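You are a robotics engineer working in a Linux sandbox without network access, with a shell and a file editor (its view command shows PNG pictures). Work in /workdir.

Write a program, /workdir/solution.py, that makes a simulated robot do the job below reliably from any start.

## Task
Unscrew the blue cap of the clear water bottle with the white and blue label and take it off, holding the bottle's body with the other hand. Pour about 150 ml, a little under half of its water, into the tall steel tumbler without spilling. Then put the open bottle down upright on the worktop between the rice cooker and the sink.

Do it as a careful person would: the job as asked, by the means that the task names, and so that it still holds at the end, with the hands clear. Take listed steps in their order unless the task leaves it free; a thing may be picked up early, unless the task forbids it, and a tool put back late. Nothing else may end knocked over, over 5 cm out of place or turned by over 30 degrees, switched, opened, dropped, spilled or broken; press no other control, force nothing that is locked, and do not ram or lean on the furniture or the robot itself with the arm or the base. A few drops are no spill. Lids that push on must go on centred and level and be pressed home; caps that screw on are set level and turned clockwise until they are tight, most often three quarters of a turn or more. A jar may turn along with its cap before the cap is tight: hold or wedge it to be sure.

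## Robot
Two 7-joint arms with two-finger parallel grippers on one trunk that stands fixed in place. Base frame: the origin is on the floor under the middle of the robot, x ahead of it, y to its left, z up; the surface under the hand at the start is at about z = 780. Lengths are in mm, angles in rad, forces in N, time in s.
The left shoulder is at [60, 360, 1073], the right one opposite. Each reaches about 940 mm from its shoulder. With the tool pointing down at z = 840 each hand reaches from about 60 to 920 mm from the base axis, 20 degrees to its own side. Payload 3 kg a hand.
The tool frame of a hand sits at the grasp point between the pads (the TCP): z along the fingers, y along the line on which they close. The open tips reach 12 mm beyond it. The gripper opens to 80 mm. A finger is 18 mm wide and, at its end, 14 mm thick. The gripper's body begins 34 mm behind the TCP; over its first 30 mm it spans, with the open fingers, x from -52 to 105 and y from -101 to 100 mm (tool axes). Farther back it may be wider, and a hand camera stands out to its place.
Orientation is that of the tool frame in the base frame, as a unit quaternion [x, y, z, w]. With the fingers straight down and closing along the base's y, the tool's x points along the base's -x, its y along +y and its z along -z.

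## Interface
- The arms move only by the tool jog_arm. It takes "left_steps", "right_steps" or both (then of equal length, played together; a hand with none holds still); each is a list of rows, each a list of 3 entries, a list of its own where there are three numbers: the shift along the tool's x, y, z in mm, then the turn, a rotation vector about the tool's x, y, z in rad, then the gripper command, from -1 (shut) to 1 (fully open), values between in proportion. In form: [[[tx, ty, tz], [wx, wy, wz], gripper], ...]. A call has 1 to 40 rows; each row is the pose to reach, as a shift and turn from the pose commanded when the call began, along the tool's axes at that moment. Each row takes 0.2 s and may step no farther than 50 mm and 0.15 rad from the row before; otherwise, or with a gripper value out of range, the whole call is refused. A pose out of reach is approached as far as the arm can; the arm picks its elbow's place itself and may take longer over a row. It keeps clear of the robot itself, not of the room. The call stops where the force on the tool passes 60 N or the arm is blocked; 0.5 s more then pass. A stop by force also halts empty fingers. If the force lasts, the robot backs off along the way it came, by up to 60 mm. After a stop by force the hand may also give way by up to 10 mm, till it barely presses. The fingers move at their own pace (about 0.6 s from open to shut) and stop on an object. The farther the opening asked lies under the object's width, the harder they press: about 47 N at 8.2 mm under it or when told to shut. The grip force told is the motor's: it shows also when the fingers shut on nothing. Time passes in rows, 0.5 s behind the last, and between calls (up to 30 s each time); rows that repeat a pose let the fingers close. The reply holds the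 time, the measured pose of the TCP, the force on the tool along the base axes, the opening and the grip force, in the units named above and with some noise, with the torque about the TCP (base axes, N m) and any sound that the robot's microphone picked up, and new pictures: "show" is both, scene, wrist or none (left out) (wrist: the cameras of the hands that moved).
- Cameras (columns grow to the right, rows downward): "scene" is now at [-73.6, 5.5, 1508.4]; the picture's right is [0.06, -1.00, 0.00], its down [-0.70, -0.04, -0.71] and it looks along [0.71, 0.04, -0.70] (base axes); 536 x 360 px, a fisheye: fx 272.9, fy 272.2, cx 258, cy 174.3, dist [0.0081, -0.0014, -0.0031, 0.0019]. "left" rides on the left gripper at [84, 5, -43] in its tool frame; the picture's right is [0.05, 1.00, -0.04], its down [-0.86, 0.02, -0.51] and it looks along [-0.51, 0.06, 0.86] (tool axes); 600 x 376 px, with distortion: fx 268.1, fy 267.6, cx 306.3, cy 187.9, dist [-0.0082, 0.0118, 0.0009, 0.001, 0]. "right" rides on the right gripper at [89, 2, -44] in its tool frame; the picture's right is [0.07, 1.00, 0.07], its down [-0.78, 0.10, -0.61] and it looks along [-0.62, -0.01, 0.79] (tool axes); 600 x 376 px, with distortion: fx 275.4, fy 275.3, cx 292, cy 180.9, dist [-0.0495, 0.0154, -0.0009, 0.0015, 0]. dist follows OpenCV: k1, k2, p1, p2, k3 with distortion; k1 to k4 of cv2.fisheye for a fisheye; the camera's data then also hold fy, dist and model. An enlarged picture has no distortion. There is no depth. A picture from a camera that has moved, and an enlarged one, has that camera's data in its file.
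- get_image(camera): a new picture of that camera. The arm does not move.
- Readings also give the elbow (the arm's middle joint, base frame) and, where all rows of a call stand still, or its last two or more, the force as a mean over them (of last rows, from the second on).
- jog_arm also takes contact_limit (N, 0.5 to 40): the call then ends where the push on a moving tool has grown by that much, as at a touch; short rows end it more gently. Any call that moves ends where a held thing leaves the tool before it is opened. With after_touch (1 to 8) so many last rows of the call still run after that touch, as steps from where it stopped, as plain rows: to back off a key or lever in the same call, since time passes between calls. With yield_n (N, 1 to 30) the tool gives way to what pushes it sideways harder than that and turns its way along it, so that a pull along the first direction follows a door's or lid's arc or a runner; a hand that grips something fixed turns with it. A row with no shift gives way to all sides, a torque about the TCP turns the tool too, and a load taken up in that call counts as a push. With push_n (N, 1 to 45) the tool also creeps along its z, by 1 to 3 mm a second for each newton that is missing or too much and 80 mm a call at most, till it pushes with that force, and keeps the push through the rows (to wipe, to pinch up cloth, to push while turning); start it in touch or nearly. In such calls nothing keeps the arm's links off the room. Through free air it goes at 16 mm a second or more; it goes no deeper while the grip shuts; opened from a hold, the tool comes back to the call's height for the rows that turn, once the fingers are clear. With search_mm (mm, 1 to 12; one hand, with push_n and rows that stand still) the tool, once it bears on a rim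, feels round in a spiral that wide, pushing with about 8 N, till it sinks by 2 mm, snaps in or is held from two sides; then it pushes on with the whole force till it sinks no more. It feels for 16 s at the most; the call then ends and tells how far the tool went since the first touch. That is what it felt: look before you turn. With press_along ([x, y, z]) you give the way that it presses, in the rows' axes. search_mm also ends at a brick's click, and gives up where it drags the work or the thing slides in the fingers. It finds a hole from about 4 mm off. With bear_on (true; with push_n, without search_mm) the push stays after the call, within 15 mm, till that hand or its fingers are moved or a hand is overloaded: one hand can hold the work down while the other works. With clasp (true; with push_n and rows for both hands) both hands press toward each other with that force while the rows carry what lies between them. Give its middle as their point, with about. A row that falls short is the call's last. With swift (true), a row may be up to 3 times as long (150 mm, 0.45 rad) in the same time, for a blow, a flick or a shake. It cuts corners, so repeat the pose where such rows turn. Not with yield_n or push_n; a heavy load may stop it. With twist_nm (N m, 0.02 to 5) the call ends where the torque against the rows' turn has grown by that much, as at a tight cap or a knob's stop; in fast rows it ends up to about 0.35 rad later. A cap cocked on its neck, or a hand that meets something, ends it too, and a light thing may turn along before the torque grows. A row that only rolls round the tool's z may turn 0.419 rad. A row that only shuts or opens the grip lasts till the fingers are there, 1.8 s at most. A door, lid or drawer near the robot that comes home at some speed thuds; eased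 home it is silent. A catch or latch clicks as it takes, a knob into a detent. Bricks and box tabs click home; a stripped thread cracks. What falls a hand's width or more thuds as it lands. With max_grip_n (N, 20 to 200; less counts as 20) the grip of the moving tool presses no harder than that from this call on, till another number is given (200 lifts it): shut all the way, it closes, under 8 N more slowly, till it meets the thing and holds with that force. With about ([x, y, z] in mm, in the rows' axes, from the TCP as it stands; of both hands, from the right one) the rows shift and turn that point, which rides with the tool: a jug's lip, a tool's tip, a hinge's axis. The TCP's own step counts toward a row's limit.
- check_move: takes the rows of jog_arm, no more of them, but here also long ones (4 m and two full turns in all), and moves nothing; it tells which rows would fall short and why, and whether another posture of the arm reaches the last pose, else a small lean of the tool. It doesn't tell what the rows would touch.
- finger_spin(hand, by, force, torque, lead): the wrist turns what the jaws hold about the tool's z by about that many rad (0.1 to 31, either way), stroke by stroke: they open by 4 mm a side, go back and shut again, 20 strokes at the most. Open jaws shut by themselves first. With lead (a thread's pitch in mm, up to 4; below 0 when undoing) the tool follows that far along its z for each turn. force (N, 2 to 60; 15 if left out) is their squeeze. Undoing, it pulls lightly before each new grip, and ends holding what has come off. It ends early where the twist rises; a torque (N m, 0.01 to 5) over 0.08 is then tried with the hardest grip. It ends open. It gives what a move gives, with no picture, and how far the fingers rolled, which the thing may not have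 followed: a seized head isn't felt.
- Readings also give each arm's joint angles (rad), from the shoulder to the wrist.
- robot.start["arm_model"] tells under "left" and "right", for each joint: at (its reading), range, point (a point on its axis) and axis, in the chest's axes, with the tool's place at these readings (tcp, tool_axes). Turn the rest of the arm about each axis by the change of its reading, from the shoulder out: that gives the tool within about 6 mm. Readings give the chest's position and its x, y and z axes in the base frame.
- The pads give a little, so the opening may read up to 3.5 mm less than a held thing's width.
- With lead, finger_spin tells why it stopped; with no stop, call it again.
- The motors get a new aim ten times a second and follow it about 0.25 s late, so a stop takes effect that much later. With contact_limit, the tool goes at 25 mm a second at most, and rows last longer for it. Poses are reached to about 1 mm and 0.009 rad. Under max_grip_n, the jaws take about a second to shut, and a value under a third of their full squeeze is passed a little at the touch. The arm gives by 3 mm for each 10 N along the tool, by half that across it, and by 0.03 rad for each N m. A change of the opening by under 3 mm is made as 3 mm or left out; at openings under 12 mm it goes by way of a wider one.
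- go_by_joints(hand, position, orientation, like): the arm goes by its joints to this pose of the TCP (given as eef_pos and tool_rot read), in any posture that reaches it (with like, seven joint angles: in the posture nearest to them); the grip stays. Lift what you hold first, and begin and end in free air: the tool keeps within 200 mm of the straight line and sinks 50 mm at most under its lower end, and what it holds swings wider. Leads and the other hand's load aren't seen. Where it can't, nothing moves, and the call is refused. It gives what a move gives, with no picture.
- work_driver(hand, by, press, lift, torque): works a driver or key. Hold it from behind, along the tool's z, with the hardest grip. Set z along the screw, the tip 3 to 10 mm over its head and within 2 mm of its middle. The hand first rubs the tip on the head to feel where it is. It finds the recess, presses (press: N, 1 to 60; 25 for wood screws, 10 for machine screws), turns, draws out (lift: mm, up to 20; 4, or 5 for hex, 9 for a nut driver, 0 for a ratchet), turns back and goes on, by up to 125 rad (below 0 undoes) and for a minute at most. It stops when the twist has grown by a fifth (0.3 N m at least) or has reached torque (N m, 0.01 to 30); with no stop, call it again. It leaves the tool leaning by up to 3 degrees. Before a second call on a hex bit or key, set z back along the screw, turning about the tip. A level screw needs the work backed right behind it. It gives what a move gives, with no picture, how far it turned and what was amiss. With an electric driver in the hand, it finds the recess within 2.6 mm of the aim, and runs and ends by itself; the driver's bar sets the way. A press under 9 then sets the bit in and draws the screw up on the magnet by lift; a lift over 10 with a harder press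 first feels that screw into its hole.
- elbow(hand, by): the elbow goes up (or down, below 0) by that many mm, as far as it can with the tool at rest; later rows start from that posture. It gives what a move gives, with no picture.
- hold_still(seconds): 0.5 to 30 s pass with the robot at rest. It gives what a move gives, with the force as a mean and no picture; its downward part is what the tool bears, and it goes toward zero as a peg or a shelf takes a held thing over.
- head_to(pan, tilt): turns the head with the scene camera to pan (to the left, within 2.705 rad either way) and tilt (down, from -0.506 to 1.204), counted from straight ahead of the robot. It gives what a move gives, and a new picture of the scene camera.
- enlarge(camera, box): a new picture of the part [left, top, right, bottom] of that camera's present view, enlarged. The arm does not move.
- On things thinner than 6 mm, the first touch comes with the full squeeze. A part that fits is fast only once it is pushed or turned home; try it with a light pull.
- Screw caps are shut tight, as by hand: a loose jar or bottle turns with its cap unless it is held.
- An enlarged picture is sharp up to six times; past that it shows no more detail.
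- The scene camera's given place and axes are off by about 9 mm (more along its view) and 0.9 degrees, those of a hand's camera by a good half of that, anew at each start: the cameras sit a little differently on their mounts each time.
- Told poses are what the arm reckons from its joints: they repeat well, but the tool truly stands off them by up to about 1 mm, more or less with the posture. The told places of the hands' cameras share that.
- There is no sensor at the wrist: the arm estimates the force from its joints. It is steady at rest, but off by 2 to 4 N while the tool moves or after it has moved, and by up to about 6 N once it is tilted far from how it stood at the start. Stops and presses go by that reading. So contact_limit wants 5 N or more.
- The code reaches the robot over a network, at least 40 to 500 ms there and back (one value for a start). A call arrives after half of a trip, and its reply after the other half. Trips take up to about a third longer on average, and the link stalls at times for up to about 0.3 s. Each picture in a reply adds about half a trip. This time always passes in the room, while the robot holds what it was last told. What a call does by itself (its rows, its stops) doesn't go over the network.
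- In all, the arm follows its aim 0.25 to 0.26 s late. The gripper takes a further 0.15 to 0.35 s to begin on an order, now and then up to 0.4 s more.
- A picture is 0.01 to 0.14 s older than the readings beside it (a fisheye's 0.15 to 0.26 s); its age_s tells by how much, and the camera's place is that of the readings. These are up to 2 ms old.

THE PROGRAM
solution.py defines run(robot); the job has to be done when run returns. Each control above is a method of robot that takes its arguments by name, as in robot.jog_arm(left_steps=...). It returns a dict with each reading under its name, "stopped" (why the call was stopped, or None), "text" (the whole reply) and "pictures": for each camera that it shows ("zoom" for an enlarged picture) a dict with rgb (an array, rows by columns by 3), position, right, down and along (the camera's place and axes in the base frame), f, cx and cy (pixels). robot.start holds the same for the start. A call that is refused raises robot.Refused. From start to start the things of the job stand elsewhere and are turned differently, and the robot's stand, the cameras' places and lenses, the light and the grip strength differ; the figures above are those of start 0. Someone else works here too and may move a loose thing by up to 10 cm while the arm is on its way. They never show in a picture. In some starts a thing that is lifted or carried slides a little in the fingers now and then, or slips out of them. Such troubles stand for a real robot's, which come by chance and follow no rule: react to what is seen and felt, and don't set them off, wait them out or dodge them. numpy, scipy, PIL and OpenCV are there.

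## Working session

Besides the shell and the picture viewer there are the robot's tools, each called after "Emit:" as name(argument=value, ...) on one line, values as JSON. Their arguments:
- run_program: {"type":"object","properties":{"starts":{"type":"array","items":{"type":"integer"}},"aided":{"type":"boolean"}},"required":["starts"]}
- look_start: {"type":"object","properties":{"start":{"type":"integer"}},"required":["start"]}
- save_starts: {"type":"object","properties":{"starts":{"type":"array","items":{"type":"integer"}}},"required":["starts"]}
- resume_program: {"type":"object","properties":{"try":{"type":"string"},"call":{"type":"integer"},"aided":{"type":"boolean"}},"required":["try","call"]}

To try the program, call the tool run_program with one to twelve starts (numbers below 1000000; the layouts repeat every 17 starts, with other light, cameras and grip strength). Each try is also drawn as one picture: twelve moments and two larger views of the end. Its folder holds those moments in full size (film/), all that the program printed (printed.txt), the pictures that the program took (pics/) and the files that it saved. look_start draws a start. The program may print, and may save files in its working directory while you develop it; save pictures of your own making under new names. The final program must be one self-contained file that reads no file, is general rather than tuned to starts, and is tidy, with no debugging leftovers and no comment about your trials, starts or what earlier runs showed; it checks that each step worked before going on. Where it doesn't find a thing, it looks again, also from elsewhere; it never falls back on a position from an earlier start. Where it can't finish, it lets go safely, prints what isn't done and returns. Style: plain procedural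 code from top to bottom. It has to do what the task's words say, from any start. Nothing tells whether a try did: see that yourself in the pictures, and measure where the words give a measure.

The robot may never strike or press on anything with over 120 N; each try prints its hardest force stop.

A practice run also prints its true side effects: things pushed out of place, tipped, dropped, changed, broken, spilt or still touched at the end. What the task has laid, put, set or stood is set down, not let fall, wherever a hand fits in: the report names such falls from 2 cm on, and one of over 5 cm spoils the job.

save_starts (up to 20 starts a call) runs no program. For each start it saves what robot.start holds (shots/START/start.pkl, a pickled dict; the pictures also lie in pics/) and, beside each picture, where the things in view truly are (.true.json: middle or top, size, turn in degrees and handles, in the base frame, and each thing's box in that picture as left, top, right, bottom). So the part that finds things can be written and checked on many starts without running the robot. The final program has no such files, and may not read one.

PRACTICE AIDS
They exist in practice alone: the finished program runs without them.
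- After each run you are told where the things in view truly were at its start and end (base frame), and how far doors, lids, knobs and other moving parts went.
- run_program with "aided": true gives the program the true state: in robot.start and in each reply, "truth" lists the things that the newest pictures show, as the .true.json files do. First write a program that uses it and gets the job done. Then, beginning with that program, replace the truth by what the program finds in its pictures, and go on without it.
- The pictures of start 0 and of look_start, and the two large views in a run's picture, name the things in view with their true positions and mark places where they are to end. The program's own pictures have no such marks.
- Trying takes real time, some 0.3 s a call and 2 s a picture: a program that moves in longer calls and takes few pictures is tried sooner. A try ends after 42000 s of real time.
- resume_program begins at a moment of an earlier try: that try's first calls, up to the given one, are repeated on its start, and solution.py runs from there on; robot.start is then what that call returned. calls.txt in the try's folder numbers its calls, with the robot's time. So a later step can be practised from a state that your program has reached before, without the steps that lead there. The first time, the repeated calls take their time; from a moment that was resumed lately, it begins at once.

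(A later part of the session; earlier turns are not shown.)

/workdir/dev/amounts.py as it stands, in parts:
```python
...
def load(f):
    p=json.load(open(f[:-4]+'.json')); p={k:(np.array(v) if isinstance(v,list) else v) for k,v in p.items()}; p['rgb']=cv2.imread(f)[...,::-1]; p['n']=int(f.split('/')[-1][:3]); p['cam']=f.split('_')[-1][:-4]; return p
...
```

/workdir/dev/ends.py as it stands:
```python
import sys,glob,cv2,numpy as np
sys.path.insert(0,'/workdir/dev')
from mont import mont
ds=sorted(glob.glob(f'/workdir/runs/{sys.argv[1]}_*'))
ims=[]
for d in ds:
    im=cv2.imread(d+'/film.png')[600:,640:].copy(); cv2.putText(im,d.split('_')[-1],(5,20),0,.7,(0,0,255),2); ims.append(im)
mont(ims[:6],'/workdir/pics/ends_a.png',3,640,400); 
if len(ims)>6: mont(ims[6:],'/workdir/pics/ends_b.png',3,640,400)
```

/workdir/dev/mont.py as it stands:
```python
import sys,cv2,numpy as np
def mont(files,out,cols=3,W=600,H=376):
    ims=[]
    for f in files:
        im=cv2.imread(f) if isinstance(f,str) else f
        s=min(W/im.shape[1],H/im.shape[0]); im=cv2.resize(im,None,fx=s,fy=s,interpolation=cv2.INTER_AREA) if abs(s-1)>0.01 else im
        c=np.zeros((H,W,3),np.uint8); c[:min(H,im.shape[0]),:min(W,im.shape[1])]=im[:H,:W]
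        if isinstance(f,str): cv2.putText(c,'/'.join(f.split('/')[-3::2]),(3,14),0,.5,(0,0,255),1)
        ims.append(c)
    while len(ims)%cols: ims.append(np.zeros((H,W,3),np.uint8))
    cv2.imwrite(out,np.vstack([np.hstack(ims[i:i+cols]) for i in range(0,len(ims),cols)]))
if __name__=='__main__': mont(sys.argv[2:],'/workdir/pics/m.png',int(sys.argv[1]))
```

Emit:
run_program(starts=[534,535,536,537,538,539,540,541,542,543,544,545])

```text
start 534: the program ran to its end; ended at 181 s after 109 calls; force stops 0; side effects: none; picture: runs/050_start534/film.png
truly, at the start (base frame, mm): water bottle middle [734.0, -53.0, 881.0], turned -71.0 degrees; steel tumbler middle [966.0, 131.0, 873.0], turned -31.0 degrees; back worktop top [764.0, 236.0, 778.0], turned -94.0 degrees; water bottle cap middle [734.0, -53.0, 981.0], turned -71.0 degrees
truly, at the end (base frame, mm): water bottle middle [729.0, 265.0, 881.0], turned -53.0 degrees; steel tumbler middle [966.0, 131.0, 873.0], turned -31.0 degrees; back worktop top [764.0, 236.0, 778.0], turned -94.0 degrees; water bottle cap middle [707.0, -51.0, 785.0], turned 159.0 degrees
truly, parts that move: rice cooker cook lever slides from 0 (shut) to 16 (open) mm: -0 at the start, -0 to -0 on the way, -0 at the end; sink cupboard left door turns from 0 (shut) to 100 (open) degrees: 0 at the start, 0 to 0 on the way, 0 at the end
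Done: poured about 145 ml.

start 535: the program ran to its end; ended at 165 s after 142 calls; force stops 0; side effects: none; picture: runs/050_start535/film.png
truly, at the start (base frame, mm): water bottle middle [715.0, -2.0, 876.0], turned 175.0 degrees; steel tumbler middle [829.0, 181.0, 867.0], turned -39.0 degrees; back worktop top [721.0, 300.0, 772.0], turned -86.0 degrees; water bottle cap middle [715.0, -2.0, 975.0], turned 175.0 degrees
truly, at the end (base frame, mm): water bottle middle [684.0, 322.0, 876.0], turned -164.0 degrees; steel tumbler middle [829.0, 181.0, 867.0], turned -39.0 degrees; back worktop top [721.0, 300.0, 772.0], turned -86.0 degrees; water bottle cap middle [706.0, 5.0, 780.0], turned 55.0 degrees
truly, parts that move: rice cooker cook lever slides from 0 (shut) to 16 (open) mm: -0 at the start, -0 to -0 on the way, -0 at the end; sink cupboard left door turns from 0 (shut) to 100 (open) degrees: 0 at the start, 0 to 0 on the way, 0 at the end
Trouble: the bottle slid in the fingers.
Done: poured about 150 ml.

start 536: the program ran to its end; ended at 161 s after 116 calls; force stops 0; side effects: none; picture: runs/050_start536/film.png
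truly, at the start (base frame, mm): water bottle middle [703.0, 20.0, 884.0], turned -8.0 degrees; steel tumbler middle [957.0, 93.0, 875.0], turned -84.0 degrees; back worktop top [738.0, 317.0, 780.0], turned -92.0 degrees; water bottle cap middle [703.0, 20.0, 984.0], turned -8.0 degrees
truly, at the end (base frame, mm): water bottle middle [699.0, 354.0, 884.0], turned 10.0 degrees; steel tumbler middle [957.0, 93.0, 875.0], turned -84.0 degrees; back worktop top [738.0, 317.0, 780.0], turned -92.0 degrees; water bottle cap middle [695.0, -18.0, 788.0], turned -139.0 degrees
truly, parts that move: rice cooker cook lever slides from 0 (shut) to 16 (open) mm: -0 at the start, -0 to -0 on the way, -0 at the end; sink cupboard left door turns from 0 (shut) to 100 (open) degrees: 0 at the start, 0 to 0 on the way, 0 at the end
Done: poured about 150 ml.

start 537: the program ran to its end; ended at 153 s after 110 calls; force stops 0; side effects: none; picture: runs/050_start537/film.png
truly, at the start (base frame, mm): water bottle middle [664.0, -36.0, 879.0], turned 157.0 degrees; steel tumbler middle [779.0, 158.0, 870.0], turned 164.0 degrees; back worktop top [719.0, 246.0, 775.0], turned -90.0 degrees; water bottle cap middle [664.0, -36.0, 978.0], turned 157.0 degrees
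truly, at the end (base frame, mm): water bottle middle [644.0, 258.0, 879.0], turned 172.0 degrees; steel tumbler middle [779.0, 158.0, 870.0], turned 164.0 degrees; back worktop top [719.0, 246.0, 775.0], turned -90.0 degrees; water bottle cap middle [680.0, -24.0, 783.0], turned 29.0 degrees
truly, parts that move: rice cooker cook lever slides from 0 (shut) to 16 (open) mm: -0 at the start, -0 to -0 on the way, -0 at the end; sink cupboard left door turns from 0 (shut) to 100 (open) degrees: 0 at the start, 0 to 0 on the way, 0 at the end
Done: poured about 160 ml.

start 538: the program ran to its end; ended at 155 s after 107 calls; force stops 0; side effects: none; picture: runs/050_start538/film.png
truly, at the start (base frame, mm): water bottle middle [646.0, 49.0, 883.0], turned -28.0 degrees; steel tumbler middle [966.0, 280.0, 874.0], turned -6.0 degrees; back worktop top [700.0, 329.0, 779.0], turned -87.0 degrees; water bottle cap middle [646.0, 49.0, 983.0], turned -28.0 degrees
truly, at the end (base frame, mm): water bottle middle [662.0, 348.0, 883.0], turned -10.0 degrees; steel tumbler middle [966.0, 280.0, 874.0], turned -6.0 degrees; back worktop top [700.0, 329.0, 779.0], turned -87.0 degrees; water bottle cap middle [676.0, 12.0, 787.0], turned -162.0 degrees
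truly, parts that move: rice cooker cook lever slides from 0 (shut) to 16 (open) mm: -0 at the start, -0 to -0 on the way, -0 at the end; sink cupboard left door turns from 0 (shut) to 100 (open) degrees: 0 at the start, 0 to 0 on the way, 0 at the end
Done: poured about 145 ml.

start 539: the program ran to its end; ended at 201 s after 141 calls; force stops 0; side effects: none; picture: runs/050_start539/film.png
truly, at the start (base frame, mm): water bottle middle [707.0, 43.0, 889.0], turned -2.0 degrees; steel tumbler middle [836.0, 317.0, 881.0], turned 162.0 degrees; back worktop top [700.0, 346.0, 786.0], turned -83.0 degrees; water bottle cap middle [707.0, 43.0, 989.0], turned -2.0 degrees
truly, at the end (base frame, mm): water bottle middle [658.0, 371.0, 889.0], turned 21.0 degrees; steel tumbler middle [836.0, 317.0, 881.0], turned 162.0 degrees; back worktop top [700.0, 346.0, 786.0], turned -83.0 degrees; water bottle cap middle [701.0, -2.0, 793.0], turned -125.0 degrees
truly, parts that move: rice cooker cook lever slides from 0 (shut) to 16 (open) mm: -0 at the start, -0 to -0 on the way, -0 at the end; sink cupboard left door turns from 0 (shut) to 100 (open) degrees: 0 at the start, 0 to 0 on the way, 0 at the end
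Trouble: the bottle slid in the fingers.
Done: poured about 138 ml.

start 540: the program ran to its end; ended at 140 s after 111 calls; force stops 0; side effects: none; picture: runs/050_start540/film.png
truly, at the start (base frame, mm): water bottle middle [705.0, -72.0, 881.0], turned 178.0 degrees; steel tumbler middle [919.0, 59.0, 872.0], turned 28.0 degrees; back worktop top [774.0, 232.0, 777.0], turned -94.0 degrees; water bottle cap middle [705.0, -72.0, 981.0], turned 178.0 degrees
truly, at the end (base frame, mm): water bottle middle [735.0, 250.0, 881.0], turned -167.0 degrees; steel tumbler middle [919.0, 59.0, 872.0], turned 28.0 degrees; back worktop top [774.0, 232.0, 777.0], turned -94.0 degrees; water bottle cap middle [712.0, -78.0, 785.0], turned 48.0 degrees
truly, parts that move: rice cooker cook lever slides from 0 (shut) to 16 (open) mm: -0 at the start, -0 to -0 on the way, -0 at the end; sink cupboard left door turns from 0 (shut) to 100 (open) degrees: 0 at the start, 0 to 0 on the way, 0 at the end
Done: poured about 141 ml.

start 541: the program ran to its end; ended at 149 s after 111 calls; force stops 0; side effects: none; picture: runs/050_start541/film.png
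truly, at the start (base frame, mm): water bottle middle [626.0, 9.0, 879.0], turned -99.0 degrees; steel tumbler middle [830.0, 145.0, 870.0], turned -110.0 degrees; back worktop top [687.0, 299.0, 775.0], turned -85.0 degrees; water bottle cap middle [626.0, 9.0, 979.0], turned -99.0 degrees
truly, at the end (base frame, mm): water bottle middle [634.0, 316.0, 879.0], turned -78.0 degrees; steel tumbler middle [830.0, 145.0, 870.0], turned -110.0 degrees; back worktop top [687.0, 299.0, 775.0], turned -85.0 degrees; water bottle cap middle [671.0, -7.0, 783.0], turned 130.0 degrees
truly, parts that move: rice cooker cook lever slides from 0 (shut) to 16 (open) mm: -0 at the start, -0 to -0 on the way, -0 at the end; sink cupboard left door turns from 0 (shut) to 100 (open) degrees: 0 at the start, 0 to 0 on the way, 0 at the end
Done: poured about 162 ml.

start 542: the program ran to its end; ended at 229 s after 161 calls; force stops 0; side effects: none; picture: runs/050_start542/film.png
truly, at the start (base frame, mm): water bottle middle [737.0, -71.0, 876.0], turned 12.0 degrees; steel tumbler middle [874.0, 143.0, 868.0], turned -20.0 degrees; back worktop top [748.0, 216.0, 773.0], turned -95.0 degrees; water bottle cap middle [737.0, -71.0, 976.0], turned 12.0 degrees
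truly, at the end (base frame, mm): water bottle middle [694.0, 275.0, 876.0], turned 29.0 degrees; steel tumbler middle [874.0, 143.0, 868.0], turned -20.0 degrees; back worktop top [748.0, 216.0, 773.0], turned -95.0 degrees; water bottle cap middle [675.0, -67.0, 780.0], turned -105.0 degrees
truly, parts that move: rice cooker cook lever slides from 0 (shut) to 16 (open) mm: -0 at the start, -0 to -0 on the way, -0 at the end; sink cupboard left door turns from 0 (shut) to 100 (open) degrees: 0 at the start, 0 to 0 on the way, 0 at the end
Trouble: the bottle slid in the fingers.
Done: poured about 152 ml.

start 543: the program ran to its end; ended at 142 s after 110 calls; force stops 0; side effects: none; picture: runs/050_start543/film.png
truly, at the start (base frame, mm): water bottle middle [693.0, -85.0, 880.0], turned -155.0 degrees; steel tumbler middle [972.0, 137.0, 871.0], turned 13.0 degrees; back worktop top [740.0, 214.0, 776.0], turned -92.0 degrees; water bottle cap middle [693.0, -85.0, 979.0], turned -155.0 degrees
truly, at the end (base frame, mm): water bottle middle [699.0, 233.0, 880.0], turned -140.0 degrees; steel tumbler middle [972.0, 137.0, 871.0], turned 13.0 degrees; back worktop top [740.0, 214.0, 776.0], turned -92.0 degrees; water bottle cap middle [692.0, -92.0, 784.0], turned 75.0 degrees
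truly, parts that move: rice cooker cook lever slides from 0 (shut) to 16 (open) mm: -0 at the start, -0 to -0 on the way, -0 at the end; sink cupboard left door turns from 0 (shut) to 100 (open) degrees: 0 at the start, 0 to 0 on the way, 0 at the end
Done: poured about 152 ml.

start 544: the program ran to its end; ended at 148 s after 113 calls; force stops 0; side effects: none; picture: runs/050_start544/film.png
truly, at the start (base frame, mm): water bottle middle [740.0, -110.0, 884.0], turned -170.0 degrees; steel tumbler middle [877.0, -27.0, 875.0], turned 21.0 degrees; back worktop top [777.0, 165.0, 780.0], turned -97.0 degrees; water bottle cap middle [740.0, -110.0, 984.0], turned -170.0 degrees
truly, at the end (base frame, mm): water bottle middle [717.0, 44.0, 884.0], turned -149.0 degrees; steel tumbler middle [877.0, -27.0, 875.0], turned 21.0 degrees; back worktop top [777.0, 165.0, 780.0], turned -97.0 degrees; water bottle cap middle [731.0, 162.0, 788.0], turned 164.0 degrees; rice cooker cook lever middle [914.0, 550.0, 879.0], slid to -0.0 (shut 0.0, open 16.0); rice cooker lid middle [863.0, 709.0, 999.0], turned to -0.0 degrees (shut 0.0, open 95.0)
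truly, parts that move: corner cupboard door turns from 0 (shut) to 100 (open) degrees: 0 at the start, 0 to 0 on the way, 0 at the end; rice cooker lid turns from 0 (shut) to 95 (open) degrees: -0 at the start, -0 to -0 on the way, -0 at the end; rice cooker cook lever slides from 0 (shut) to 16 (open) mm: -0 at the start, -0 to -0 on the way, -0 at the end
Done: poured about 158 ml.

start 545: the program ran to its end; ended at 168 s after 123 calls; force stops 0; side effects: none; picture: runs/050_start545/film.png
truly, at the start (base frame, mm): water bottle middle [529.0, 468.0, 878.0], turned 75.0 degrees; steel tumbler middle [611.0, 817.0, 869.0], turned 159.0 degrees; back worktop top [347.0, 723.0, 774.0], turned -46.0 degrees; water bottle cap middle [529.0, 468.0, 978.0], turned 75.0 degrees
truly, at the end (base frame, mm): water bottle middle [345.0, 731.0, 878.0], turned 128.0 degrees; steel tumbler middle [611.0, 817.0, 869.0], turned 159.0 degrees; back worktop top [347.0, 723.0, 774.0], turned -46.0 degrees; water bottle cap middle [635.0, 234.0, 782.0], turned -110.0 degrees
truly, parts that move: rice cooker cook lever slides from 0 (shut) to 16 (open) mm: -0 at the start, -0 to -0 on the way, -0 at the end; sink cupboard right door turns from 0 (shut) to 100 (open) degrees: 0 at the start, 0 to 0 on the way, 0 at the end
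Done: poured about 149 ml.
```

```bash
cd /workdir && cmp solution.py keep/sol_final_049.py && echo same && python3 dev/ends.py 050 && python3 dev/amounts2.py 050
```

```text
same
try                 printed    full fullprg    held    free fwd-rel fwd-pour fwd-grip  hand dz   drop
050_start534          145.0   365.8   364.3   147.3   144.5     1.0    -0.8     0.8     0.0     0.8
050_start535          150.0   366.6   362.2   155.1   148.1     2.9     2.4     1.0     0.4     2.3
050_start536          150.0   367.4   364.3   152.4   143.9     5.1     3.8     1.3     1.0     2.8
050_start537          160.0   366.4   364.4   163.4   156.3     4.0     0.9     2.0     0.2     1.3
050_start538          145.0   366.8   365.0   146.8   145.4     1.3    -0.2     0.4     0.3    -0.1
050_start539          138.0   366.4   363.0   141.4   135.8     4.5     2.6     1.9     1.2     2.2
050_start540          141.0   366.5   360.3   147.2   142.3     2.5     1.0     1.2    -0.9     1.9
050_start541          162.0   366.2   350.9   168.1   159.6     4.4     3.5     1.3     0.6     2.5
050_start542          152.0   366.3   352.2   154.1   166.8     0.0    -1.8     0.5    -0.5     0.2
050_start543          152.0   366.6   361.4   156.5   152.3     2.3     1.3     1.3    -0.7     2.2
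050_start544          158.0   366.8   361.0   164.5   162.4     1.8     0.0     0.4     0.6    -0.2
050_start545          149.0   366.5   362.6   152.8   150.7     1.0     0.2     1.3     4.6     1.6
mean                  150.2   366.5   361.0   154.1   150.7     2.6     1.1     1.1     0.6     1.5
sd                      7.0     0.4     4.5     7.7     8.8     1.6     1.7     0.5     1.4     1.0
```

View /workdir/runs/050_start544/film.png

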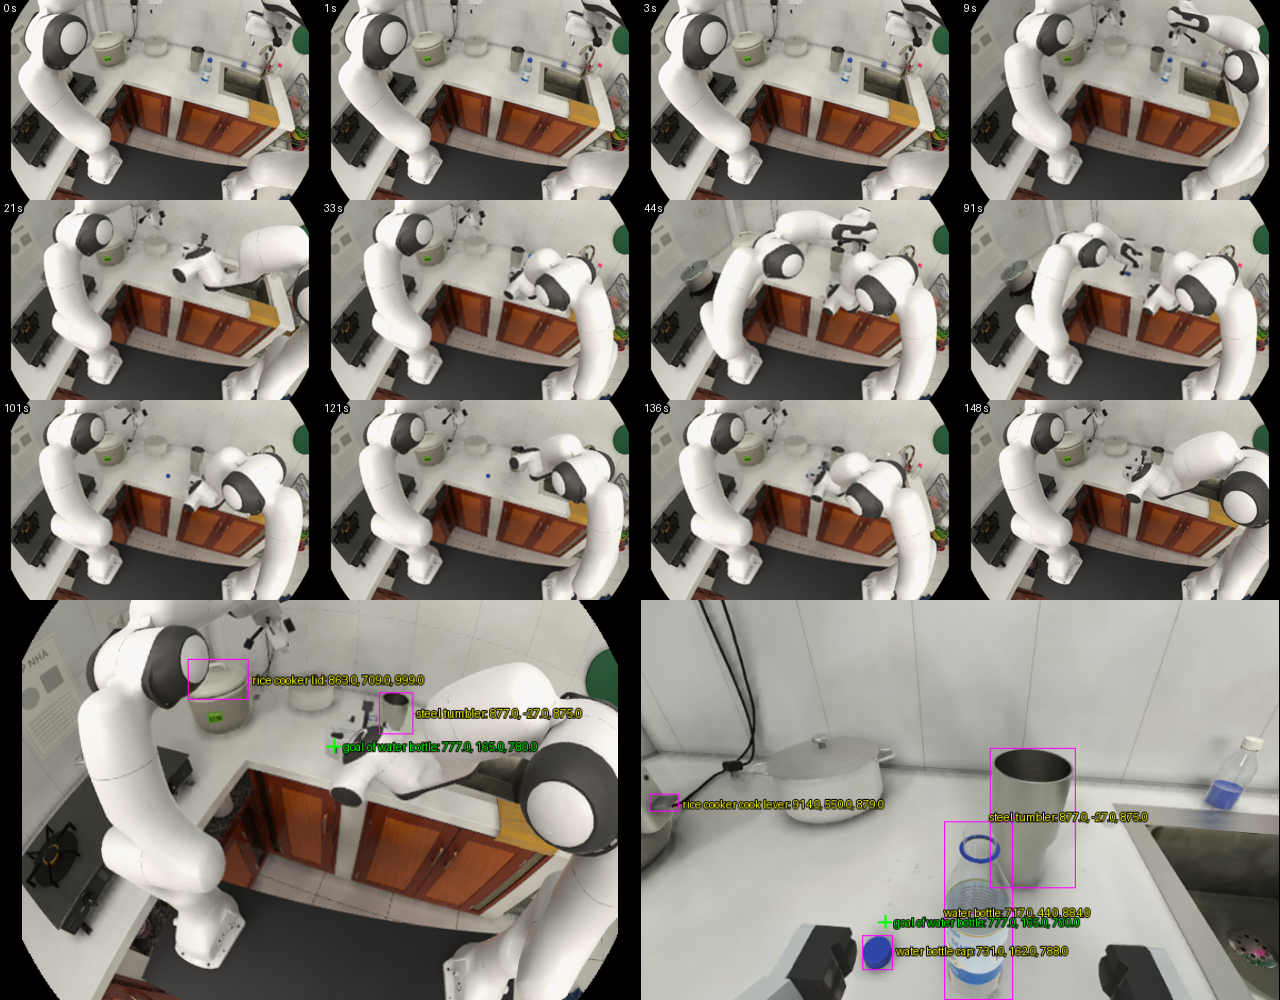

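```bash
cd /workdir && python3 - <<'E'
import json,glob
f=sorted(glob.glob('shots/0/**/*scene*.true.json',recursive=True))[0]
d=json.load(open(f))
for t in (d if isinstance(d,list) else d.get('things',d)):
    print(t if isinstance(t,dict) else (t,d[t]))
E
```

```text
{'name': 'water bottle', 'centre': [740.0, -110.0, 884.0], 'size': [62.0, 62.0, 208.0], 'yaw': -170.0, 'tilt': 0, 'foot_top_z': [780.0, 988.0], 'box': [291, 112, 313, 160]}
{'name': 'steel tumbler', 'centre': [877.0, -27.0, 875.0], 'size': [102.0, 97.0, 190.0], 'yaw': 21.0, 'tilt': 0, 'foot_top_z': [780.0, 970.0], 'box': [267, 88, 295, 138]}
{'name': 'back worktop', 'top': [777.0, 165.0, 780.0], 'size': [660.0, 300.0], 'yaw': -97.0}
{'name': 'water bottle cap', 'centre': [740.0, -110.0, 984.0], 'size': [33.0, 33.0, 16.0], 'yaw': -170.0, 'tilt': 0, 'foot_top_z': [976.0, 992.0], 'box': [300, 106, 311, 115]}
```

View /workdir/pics/ends_a.png

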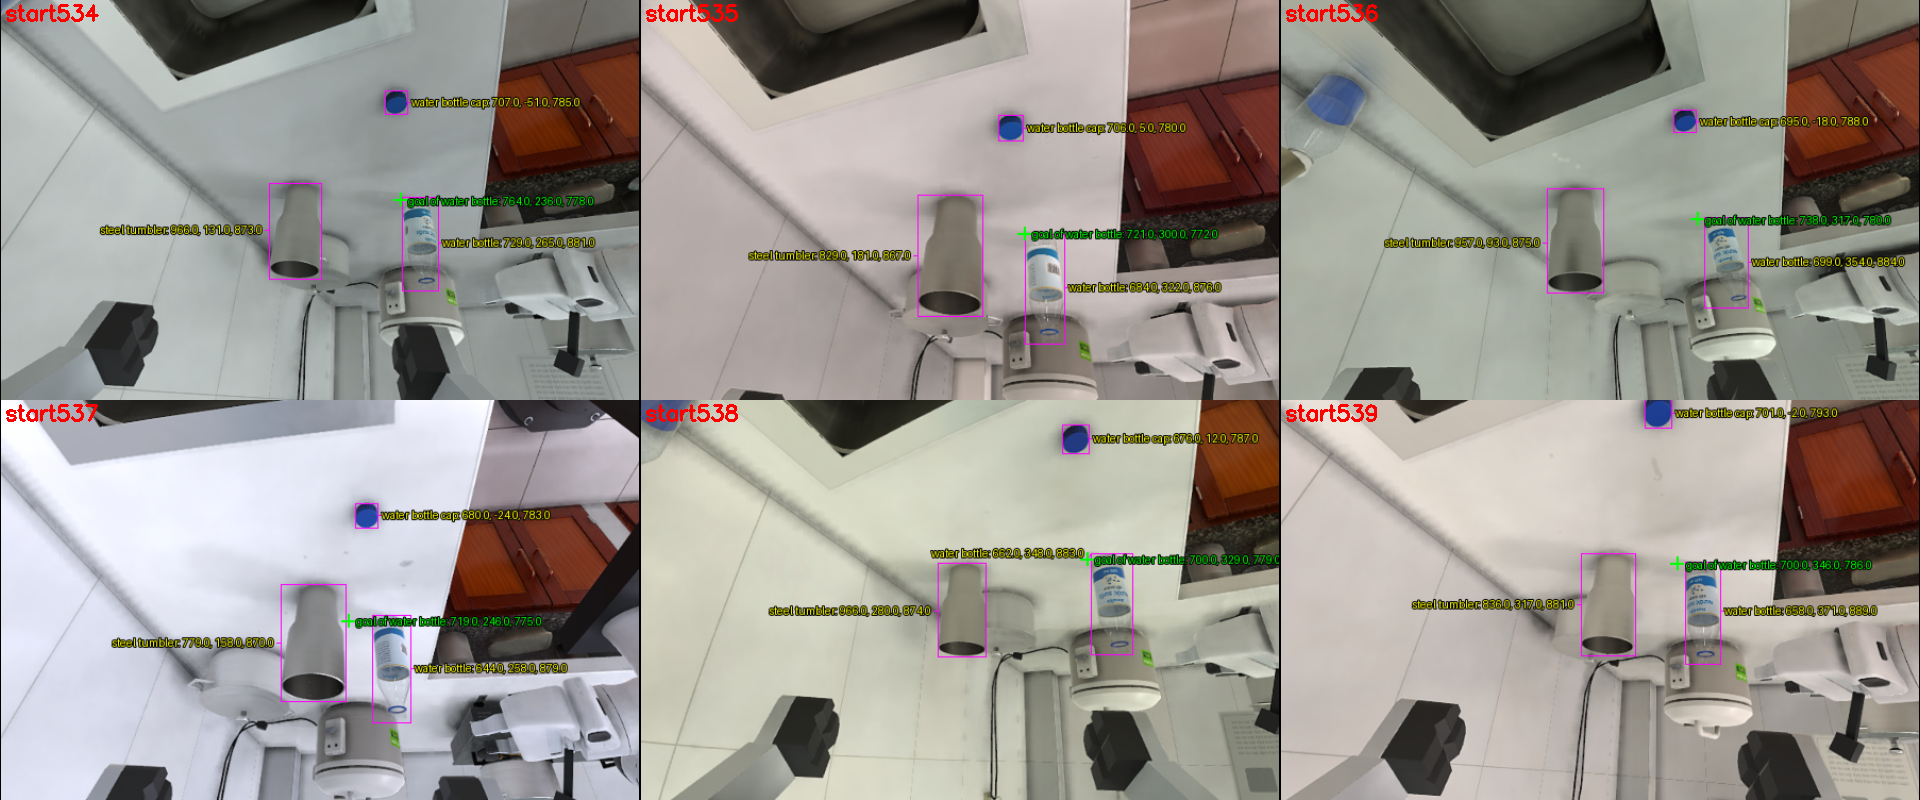

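View /workdir/pics/ends_b.png

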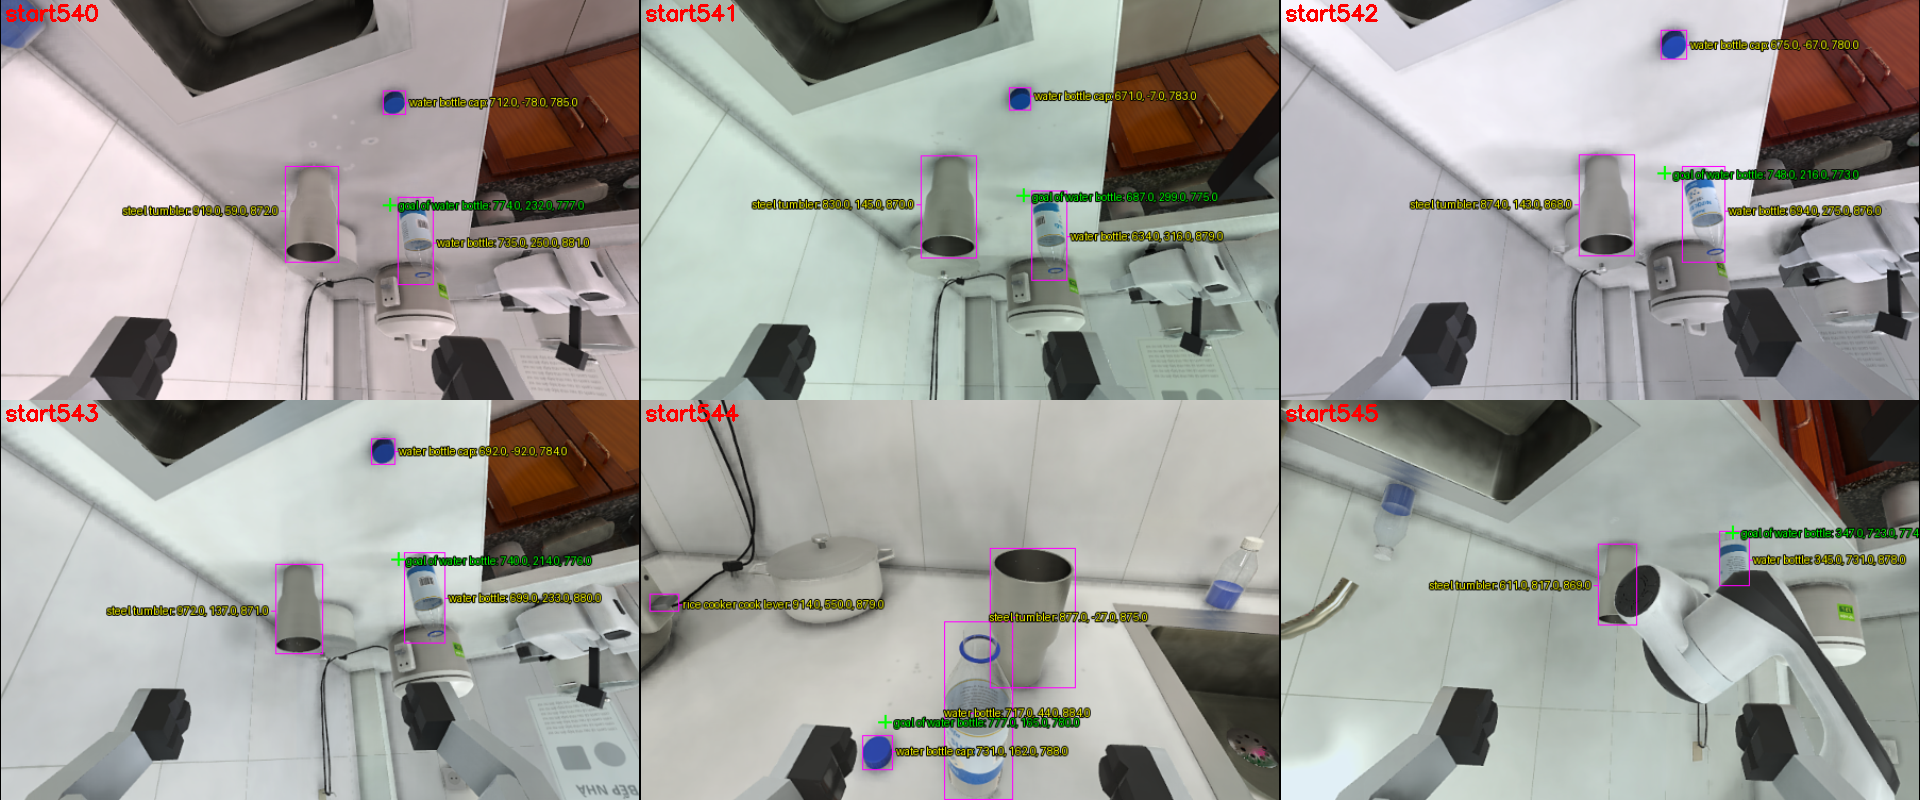

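```bash
cd /workdir && sed -n 795,860p solution.py; grep -n "poured\|content(" solution.py; sed -n '/^def pour/,/^def set_/p' solution.py | head -130; python3 dev/mont.py 2 $(ls runs/050_start545/pics/*.png | tail -2)
```

```text
    job.held[hand], job.standing = width, False
    job.level = level or point[2] - foot[2]
    job.full = job.full or content(job.level)
    job.foot, job.seat = (foot - place) @ axes * [1, 0, 1], UPRIGHT
    job.squint = (at_height(seen[0], place[2]) - place) @ axes - job.foot * [0, 0, 1]
    return True


def gauge(job):
    """Lets the water settle, then measures its level and the bottle's seat in the fingers. Tells if it could."""
    for _ in range(3):
        act(job, "hold_still", seconds=1)
        place, axes = pose(job, job.holder)
        seen = water_line(picture(job, job.holder), place + axes @ (job.foot + job.squint))
        if seen is not None and (seen[1] or job.level > ORANGE_LINE):
            point, height, level = seen
            job.level = level + GRIPPED_DIP if level else job.level
            point = (point - place) @ axes - job.squint
            job.seat = turn([0, 0, point[1] / max(point[0], 35)])
            job.foot = point - (height or job.level) * job.seat[:, 0]
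            return True
    return False


def well_held(job):
    return abs(job.foot[0] + GRIP_HEIGHT) < 20 and abs(job.foot[2] - GRIP_AHEAD) < 6


def poured(job):
    return job.full - content(job.level) if job.full else 0


def enough(job):
    return poured(job) > POUR_ML - POUR_SLACK


def carrying(job, foot, heading, lean=UPRIGHT):
    """The holder's pose that brings the bottle's foot there."""
    axes = lean @ sideways(heading) @ job.seat.T
    return foot - axes @ job.foot, axes


def held_at(job):
    """Where the holder has the bottle's foot, and its own heading."""
    place, axes = pose(job, job.holder)
    return place + axes @ job.foot, bearing(axes[:, 2])


def foot_height(job):
    return held_at(job)[0][2] - worktop_height(job)


def set_down(job, foot, heading, lean=UPRIGHT):
    """Lowers the bottle till it rests there, all the way by touch if its seat is unknown. Tells if it is well held."""
    hand, known = job.holder, gauge(job)
    good = known and well_held(job)
    lean = lean if good else UPRIGHT
    foot = at_height(foot, worktop_height(job) + BOTTLE[0, 1] * np.linalg.norm(rotvec(lean)))
    down = carrying(job, foot, heading, lean)
    if good or known and foot_height(job) > LOW_LIFT:
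        reach(job, hand, [shifted(down, LOW_LIFT * UP)], step=20, swing=0.06)
    if touch_down(job, hand, down) > 9 and gauge(job):
        if held_at(job)[0][2] > foot[2] + 9:
            job.taken.append(foot)
            reach(job, hand, [shifted(pose(job, hand), LOW_LIFT * UP)], step=12)
            raise Failed("the bottle met something above the worktop")
351:def content(level):
797:    job.full = job.full or content(job.level)
823:def poured(job):
824:    return job.full - content(job.level) if job.full else 0
828:    return poured(job) > POUR_ML - POUR_SLACK
1086:    before = content(job.level)
1088:    tilts = pouring_tilts(before, POUR_ML - poured(job) - caution)
1099:    job.extra_tilt += min(extras, key=lambda extra: abs(before - outflow(before, tilts - extra) - content(job.level)))
1197:             f"about {poured(job):.0f} ml are poured, not {POUR_ML:.0f}": abs(poured(job) - POUR_ML) < 2 * POUR_SLACK,
1213:    print("Not done: " + "; ".join(undone(job)) + "." if undone(job) else f"Done: poured about {poured(job):.0f} ml.")
def pouring_tilts(ml, wanted):
    """Tilts, one a row, that let that much run out in a steady stream and then cut it off."""
    first = brentq(lambda tilt: volume(tilt, 0) - ml, 0.5, 1.7)
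    rows = int(np.clip(12 + wanted / 9, 16, 29))

    def tilts(last):
        return np.r_[first + np.radians([-6, -4, -2, -0.5]), np.linspace(first + 0.015, last, rows - 4), [last] * 4,
                     np.linspace(last, first - np.radians(10), 8)[1:]]

    return tilts(brentq(lambda last: outflow(ml, tilts(last)) - wanted, first, 1.75, xtol=1e-3))


# ---------------------------------------------------------------- rehearsing moves

def arm_of(start, hand):
    model = start["arm_model"][hand]
    chest, axes = np.array(start["chest position"]), np.array(start["chest axes"])
    pivots = np.array(model["axis"]) @ axes
    low, high = np.array(model["range"]).T
    low[3] = STRAIGHT_ELBOW
    return SimpleNamespace(at=np.array(model["at"]), low=low, high=high,
                           points=chest + np.array(model["point"]) @ axes,
                           pivots=pivots / np.linalg.norm(pivots, axis=1, keepdims=True),
                           tcp=chest + np.array(model["tcp"]) @ axes,
                           axes=turn(rotvec((np.array(model["tool_axes"]) @ axes).T)))


def forward(arm, postures):
    """For each posture: the TCP, the tool's axes, and each joint's place and axis."""
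    spin, shift, points, pivots = np.tile(UPRIGHT, (len(postures), 1, 1)), 0, [], []
    for point, pivot, angles in zip(arm.points, arm.pivots, (postures - arm.at).T):
        points.append(spin @ point + shift)
        pivots.append(spin @ pivot)
        spin = spin @ turn(angles[:, None] * pivot)
        shift = points[-1] - spin @ point
    return spin @ arm.tcp + shift, spin @ arm.axes, np.stack(points, 1), np.stack(pivots, 1)


def follow(arm, postures, places, axes, rounds):
    """The postures that the least joint motion leads to, and the room left in their tightest joint."""
    for _ in range(rounds):
        tcp, tool, points, pivots = forward(arm, postures)
        miss = np.hstack([(places - tcp) / 300, rotvec(axes @ tool.swapaxes(1, 2))])
        rates = np.concatenate([np.cross(pivots, tcp[:, None] - points) / 300, pivots], 2)
        change = (rates @ np.linalg.solve(rates.swapaxes(1, 2) @ rates + 2e-3 * np.eye(6), miss[..., None]))[..., 0]
        change *= 0.4 / np.maximum(np.abs(change).max(1, keepdims=True), 0.4)
        postures = np.clip(postures + change, arm.low, arm.high)
    room = np.minimum(postures - arm.low, arm.high - postures).min(1)
    return postures, room - 10 * np.linalg.norm(miss, axis=1)


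def balls(arm, postures):
    """Centres and radii of balls that cover the hand and the forearm."""
    tcp, tool, points, pivots = forward(arm, postures)
    wrist, elbow = points[:, 5], points[:, 3]
    upward = pivots[:, 4] * np.sign(((elbow - wrist) * pivots[:, 4]).sum(1, keepdims=True))
    hand = tcp[:, None] + HAND_BALLS[:, :3] @ tool.swapaxes(1, 2)
    forearm = wrist[:, None] + FOREARM_BALLS[:, :2] @ np.stack([upward, pivots[:, 5]], 1)
    return np.hstack([hand, forearm, elbow[:, None]]), np.r_[HAND_BALLS[:, 3], FOREARM_BALLS[:, 2], ELBOW_R]


def arm_gap(job, postures):
    """How far the two arms stay from each other in these postures, given by hand."""
    (left, radii), (right, _) = (balls(job.arms[hand], postures[hand]) for hand in OUTWARD)
    return (np.linalg.norm(left[:, :, None] - right[:, None], axis=-1) - radii - radii[:, None]).min((1, 2))


def clearance(job, hand, postures):
    """How far the arm stays from the worktop, the tumbler, what lines the wall and the other arm."""
    centres, radii = balls(job.arms[hand], postures)
    rim = top_of(job, "tumbler")
    height = centres[..., 2] - rim[2] + RIM
    depth = (centres - job.edge[0]) @ job.edge[1][:, 0]
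    gaps = [np.hypot(np.minimum(depth + 15, 0), np.maximum(height, 0)),
            np.hypot(np.maximum(apart(centres, rim) - RIM_R, 0), np.maximum(height - RIM, 0)),
            np.maximum(FREE_DEPTH - depth, height - BACK_ROW_HEIGHT) / 4 + radii * 0.75 + 18]
    current = {each: posture(job, each)[None] for each in OUTWARD}
    margin = np.minimum(arm_gap(job, current) - 15, 20)
    return np.minimum((np.min(gaps, axis=0) - radii).min(1), arm_gap(job, {**current, hand: postures}) - margin)


def rehearse(job, hand, routes, postures=None):
    """For each route (poses in a row): how easily the arm follows it (above 0 if it can), and its last posture."""
    arm = job.arms[hand]
    if postures is None:
        postures = np.tile(posture(job, hand), (len(routes), 1))
    ease = np.full(len(routes), 0.5)
    for stop in zip(*routes):
        places, axes = forward(arm, postures)[:2]
        shift = np.array([p for p, _ in stop]) - places
        swing = rotvec(np.array([a for _, a in stop]) @ axes.swapaxes(1, 2))
        count = 1 + int(max(np.linalg.norm(shift, axis=1).max() / 60, np.linalg.norm(swing, axis=1).max() / 0.25))
        for part in np.arange(1, count + 1) / count:
            postures, room = follow(arm, postures, places + part * shift, turn(part * swing) @ axes, 3)
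            ease = np.min([ease, room, clearance(job, hand, postures) / 50], axis=0)
    return ease, postures


def choose(job, hand, purpose, options, route_of, costs, allowed=True, least=0.0):
    """The option whose route the arm follows best, costs counted, if it does so with more than the least ease."""
    ease = np.where(allowed, rehearse(job, hand, [route_of(*option) for option in options])[0], -1)
    best = np.argmax(ease - costs - 10 * (ease <= max(least, 0)))
    if ease[best] <= least:
        raise NoWay(f"the {hand} arm has no way to {purpose}")
    return options[best]


# ---------------------------------------------------------------- moving

def act(job, control, **args):
    """Calls a control, keeps its readings and makes sure that the hands still hold what they held."""
    reply = getattr(job.robot, control)(**args)
    job.now.update(reply)
    for hand, width in job.held.items():
        if width and (job.now[f"{hand}_grip_width"] < width - 10 or job.now[f"{hand}_gripper_force"] < 3):
            job.held[hand] = None
            raise Failed(f"the {'bottle' if hand == job.holder else 'cap'} slipped out of the fingers")
    return reply


def pose(job, hand):
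    return np.array(job.now[f"{hand}_eef_pos"]), Rotation.from_quat(job.now[f"{hand}_tool_rot"]).as_matrix()


def posture(job, hand):
    return np.array(job.now[f"{hand}_joint angles"])


def shifted(tool_pose, by):
    return tool_pose[0] + by, tool_pose[1]
```

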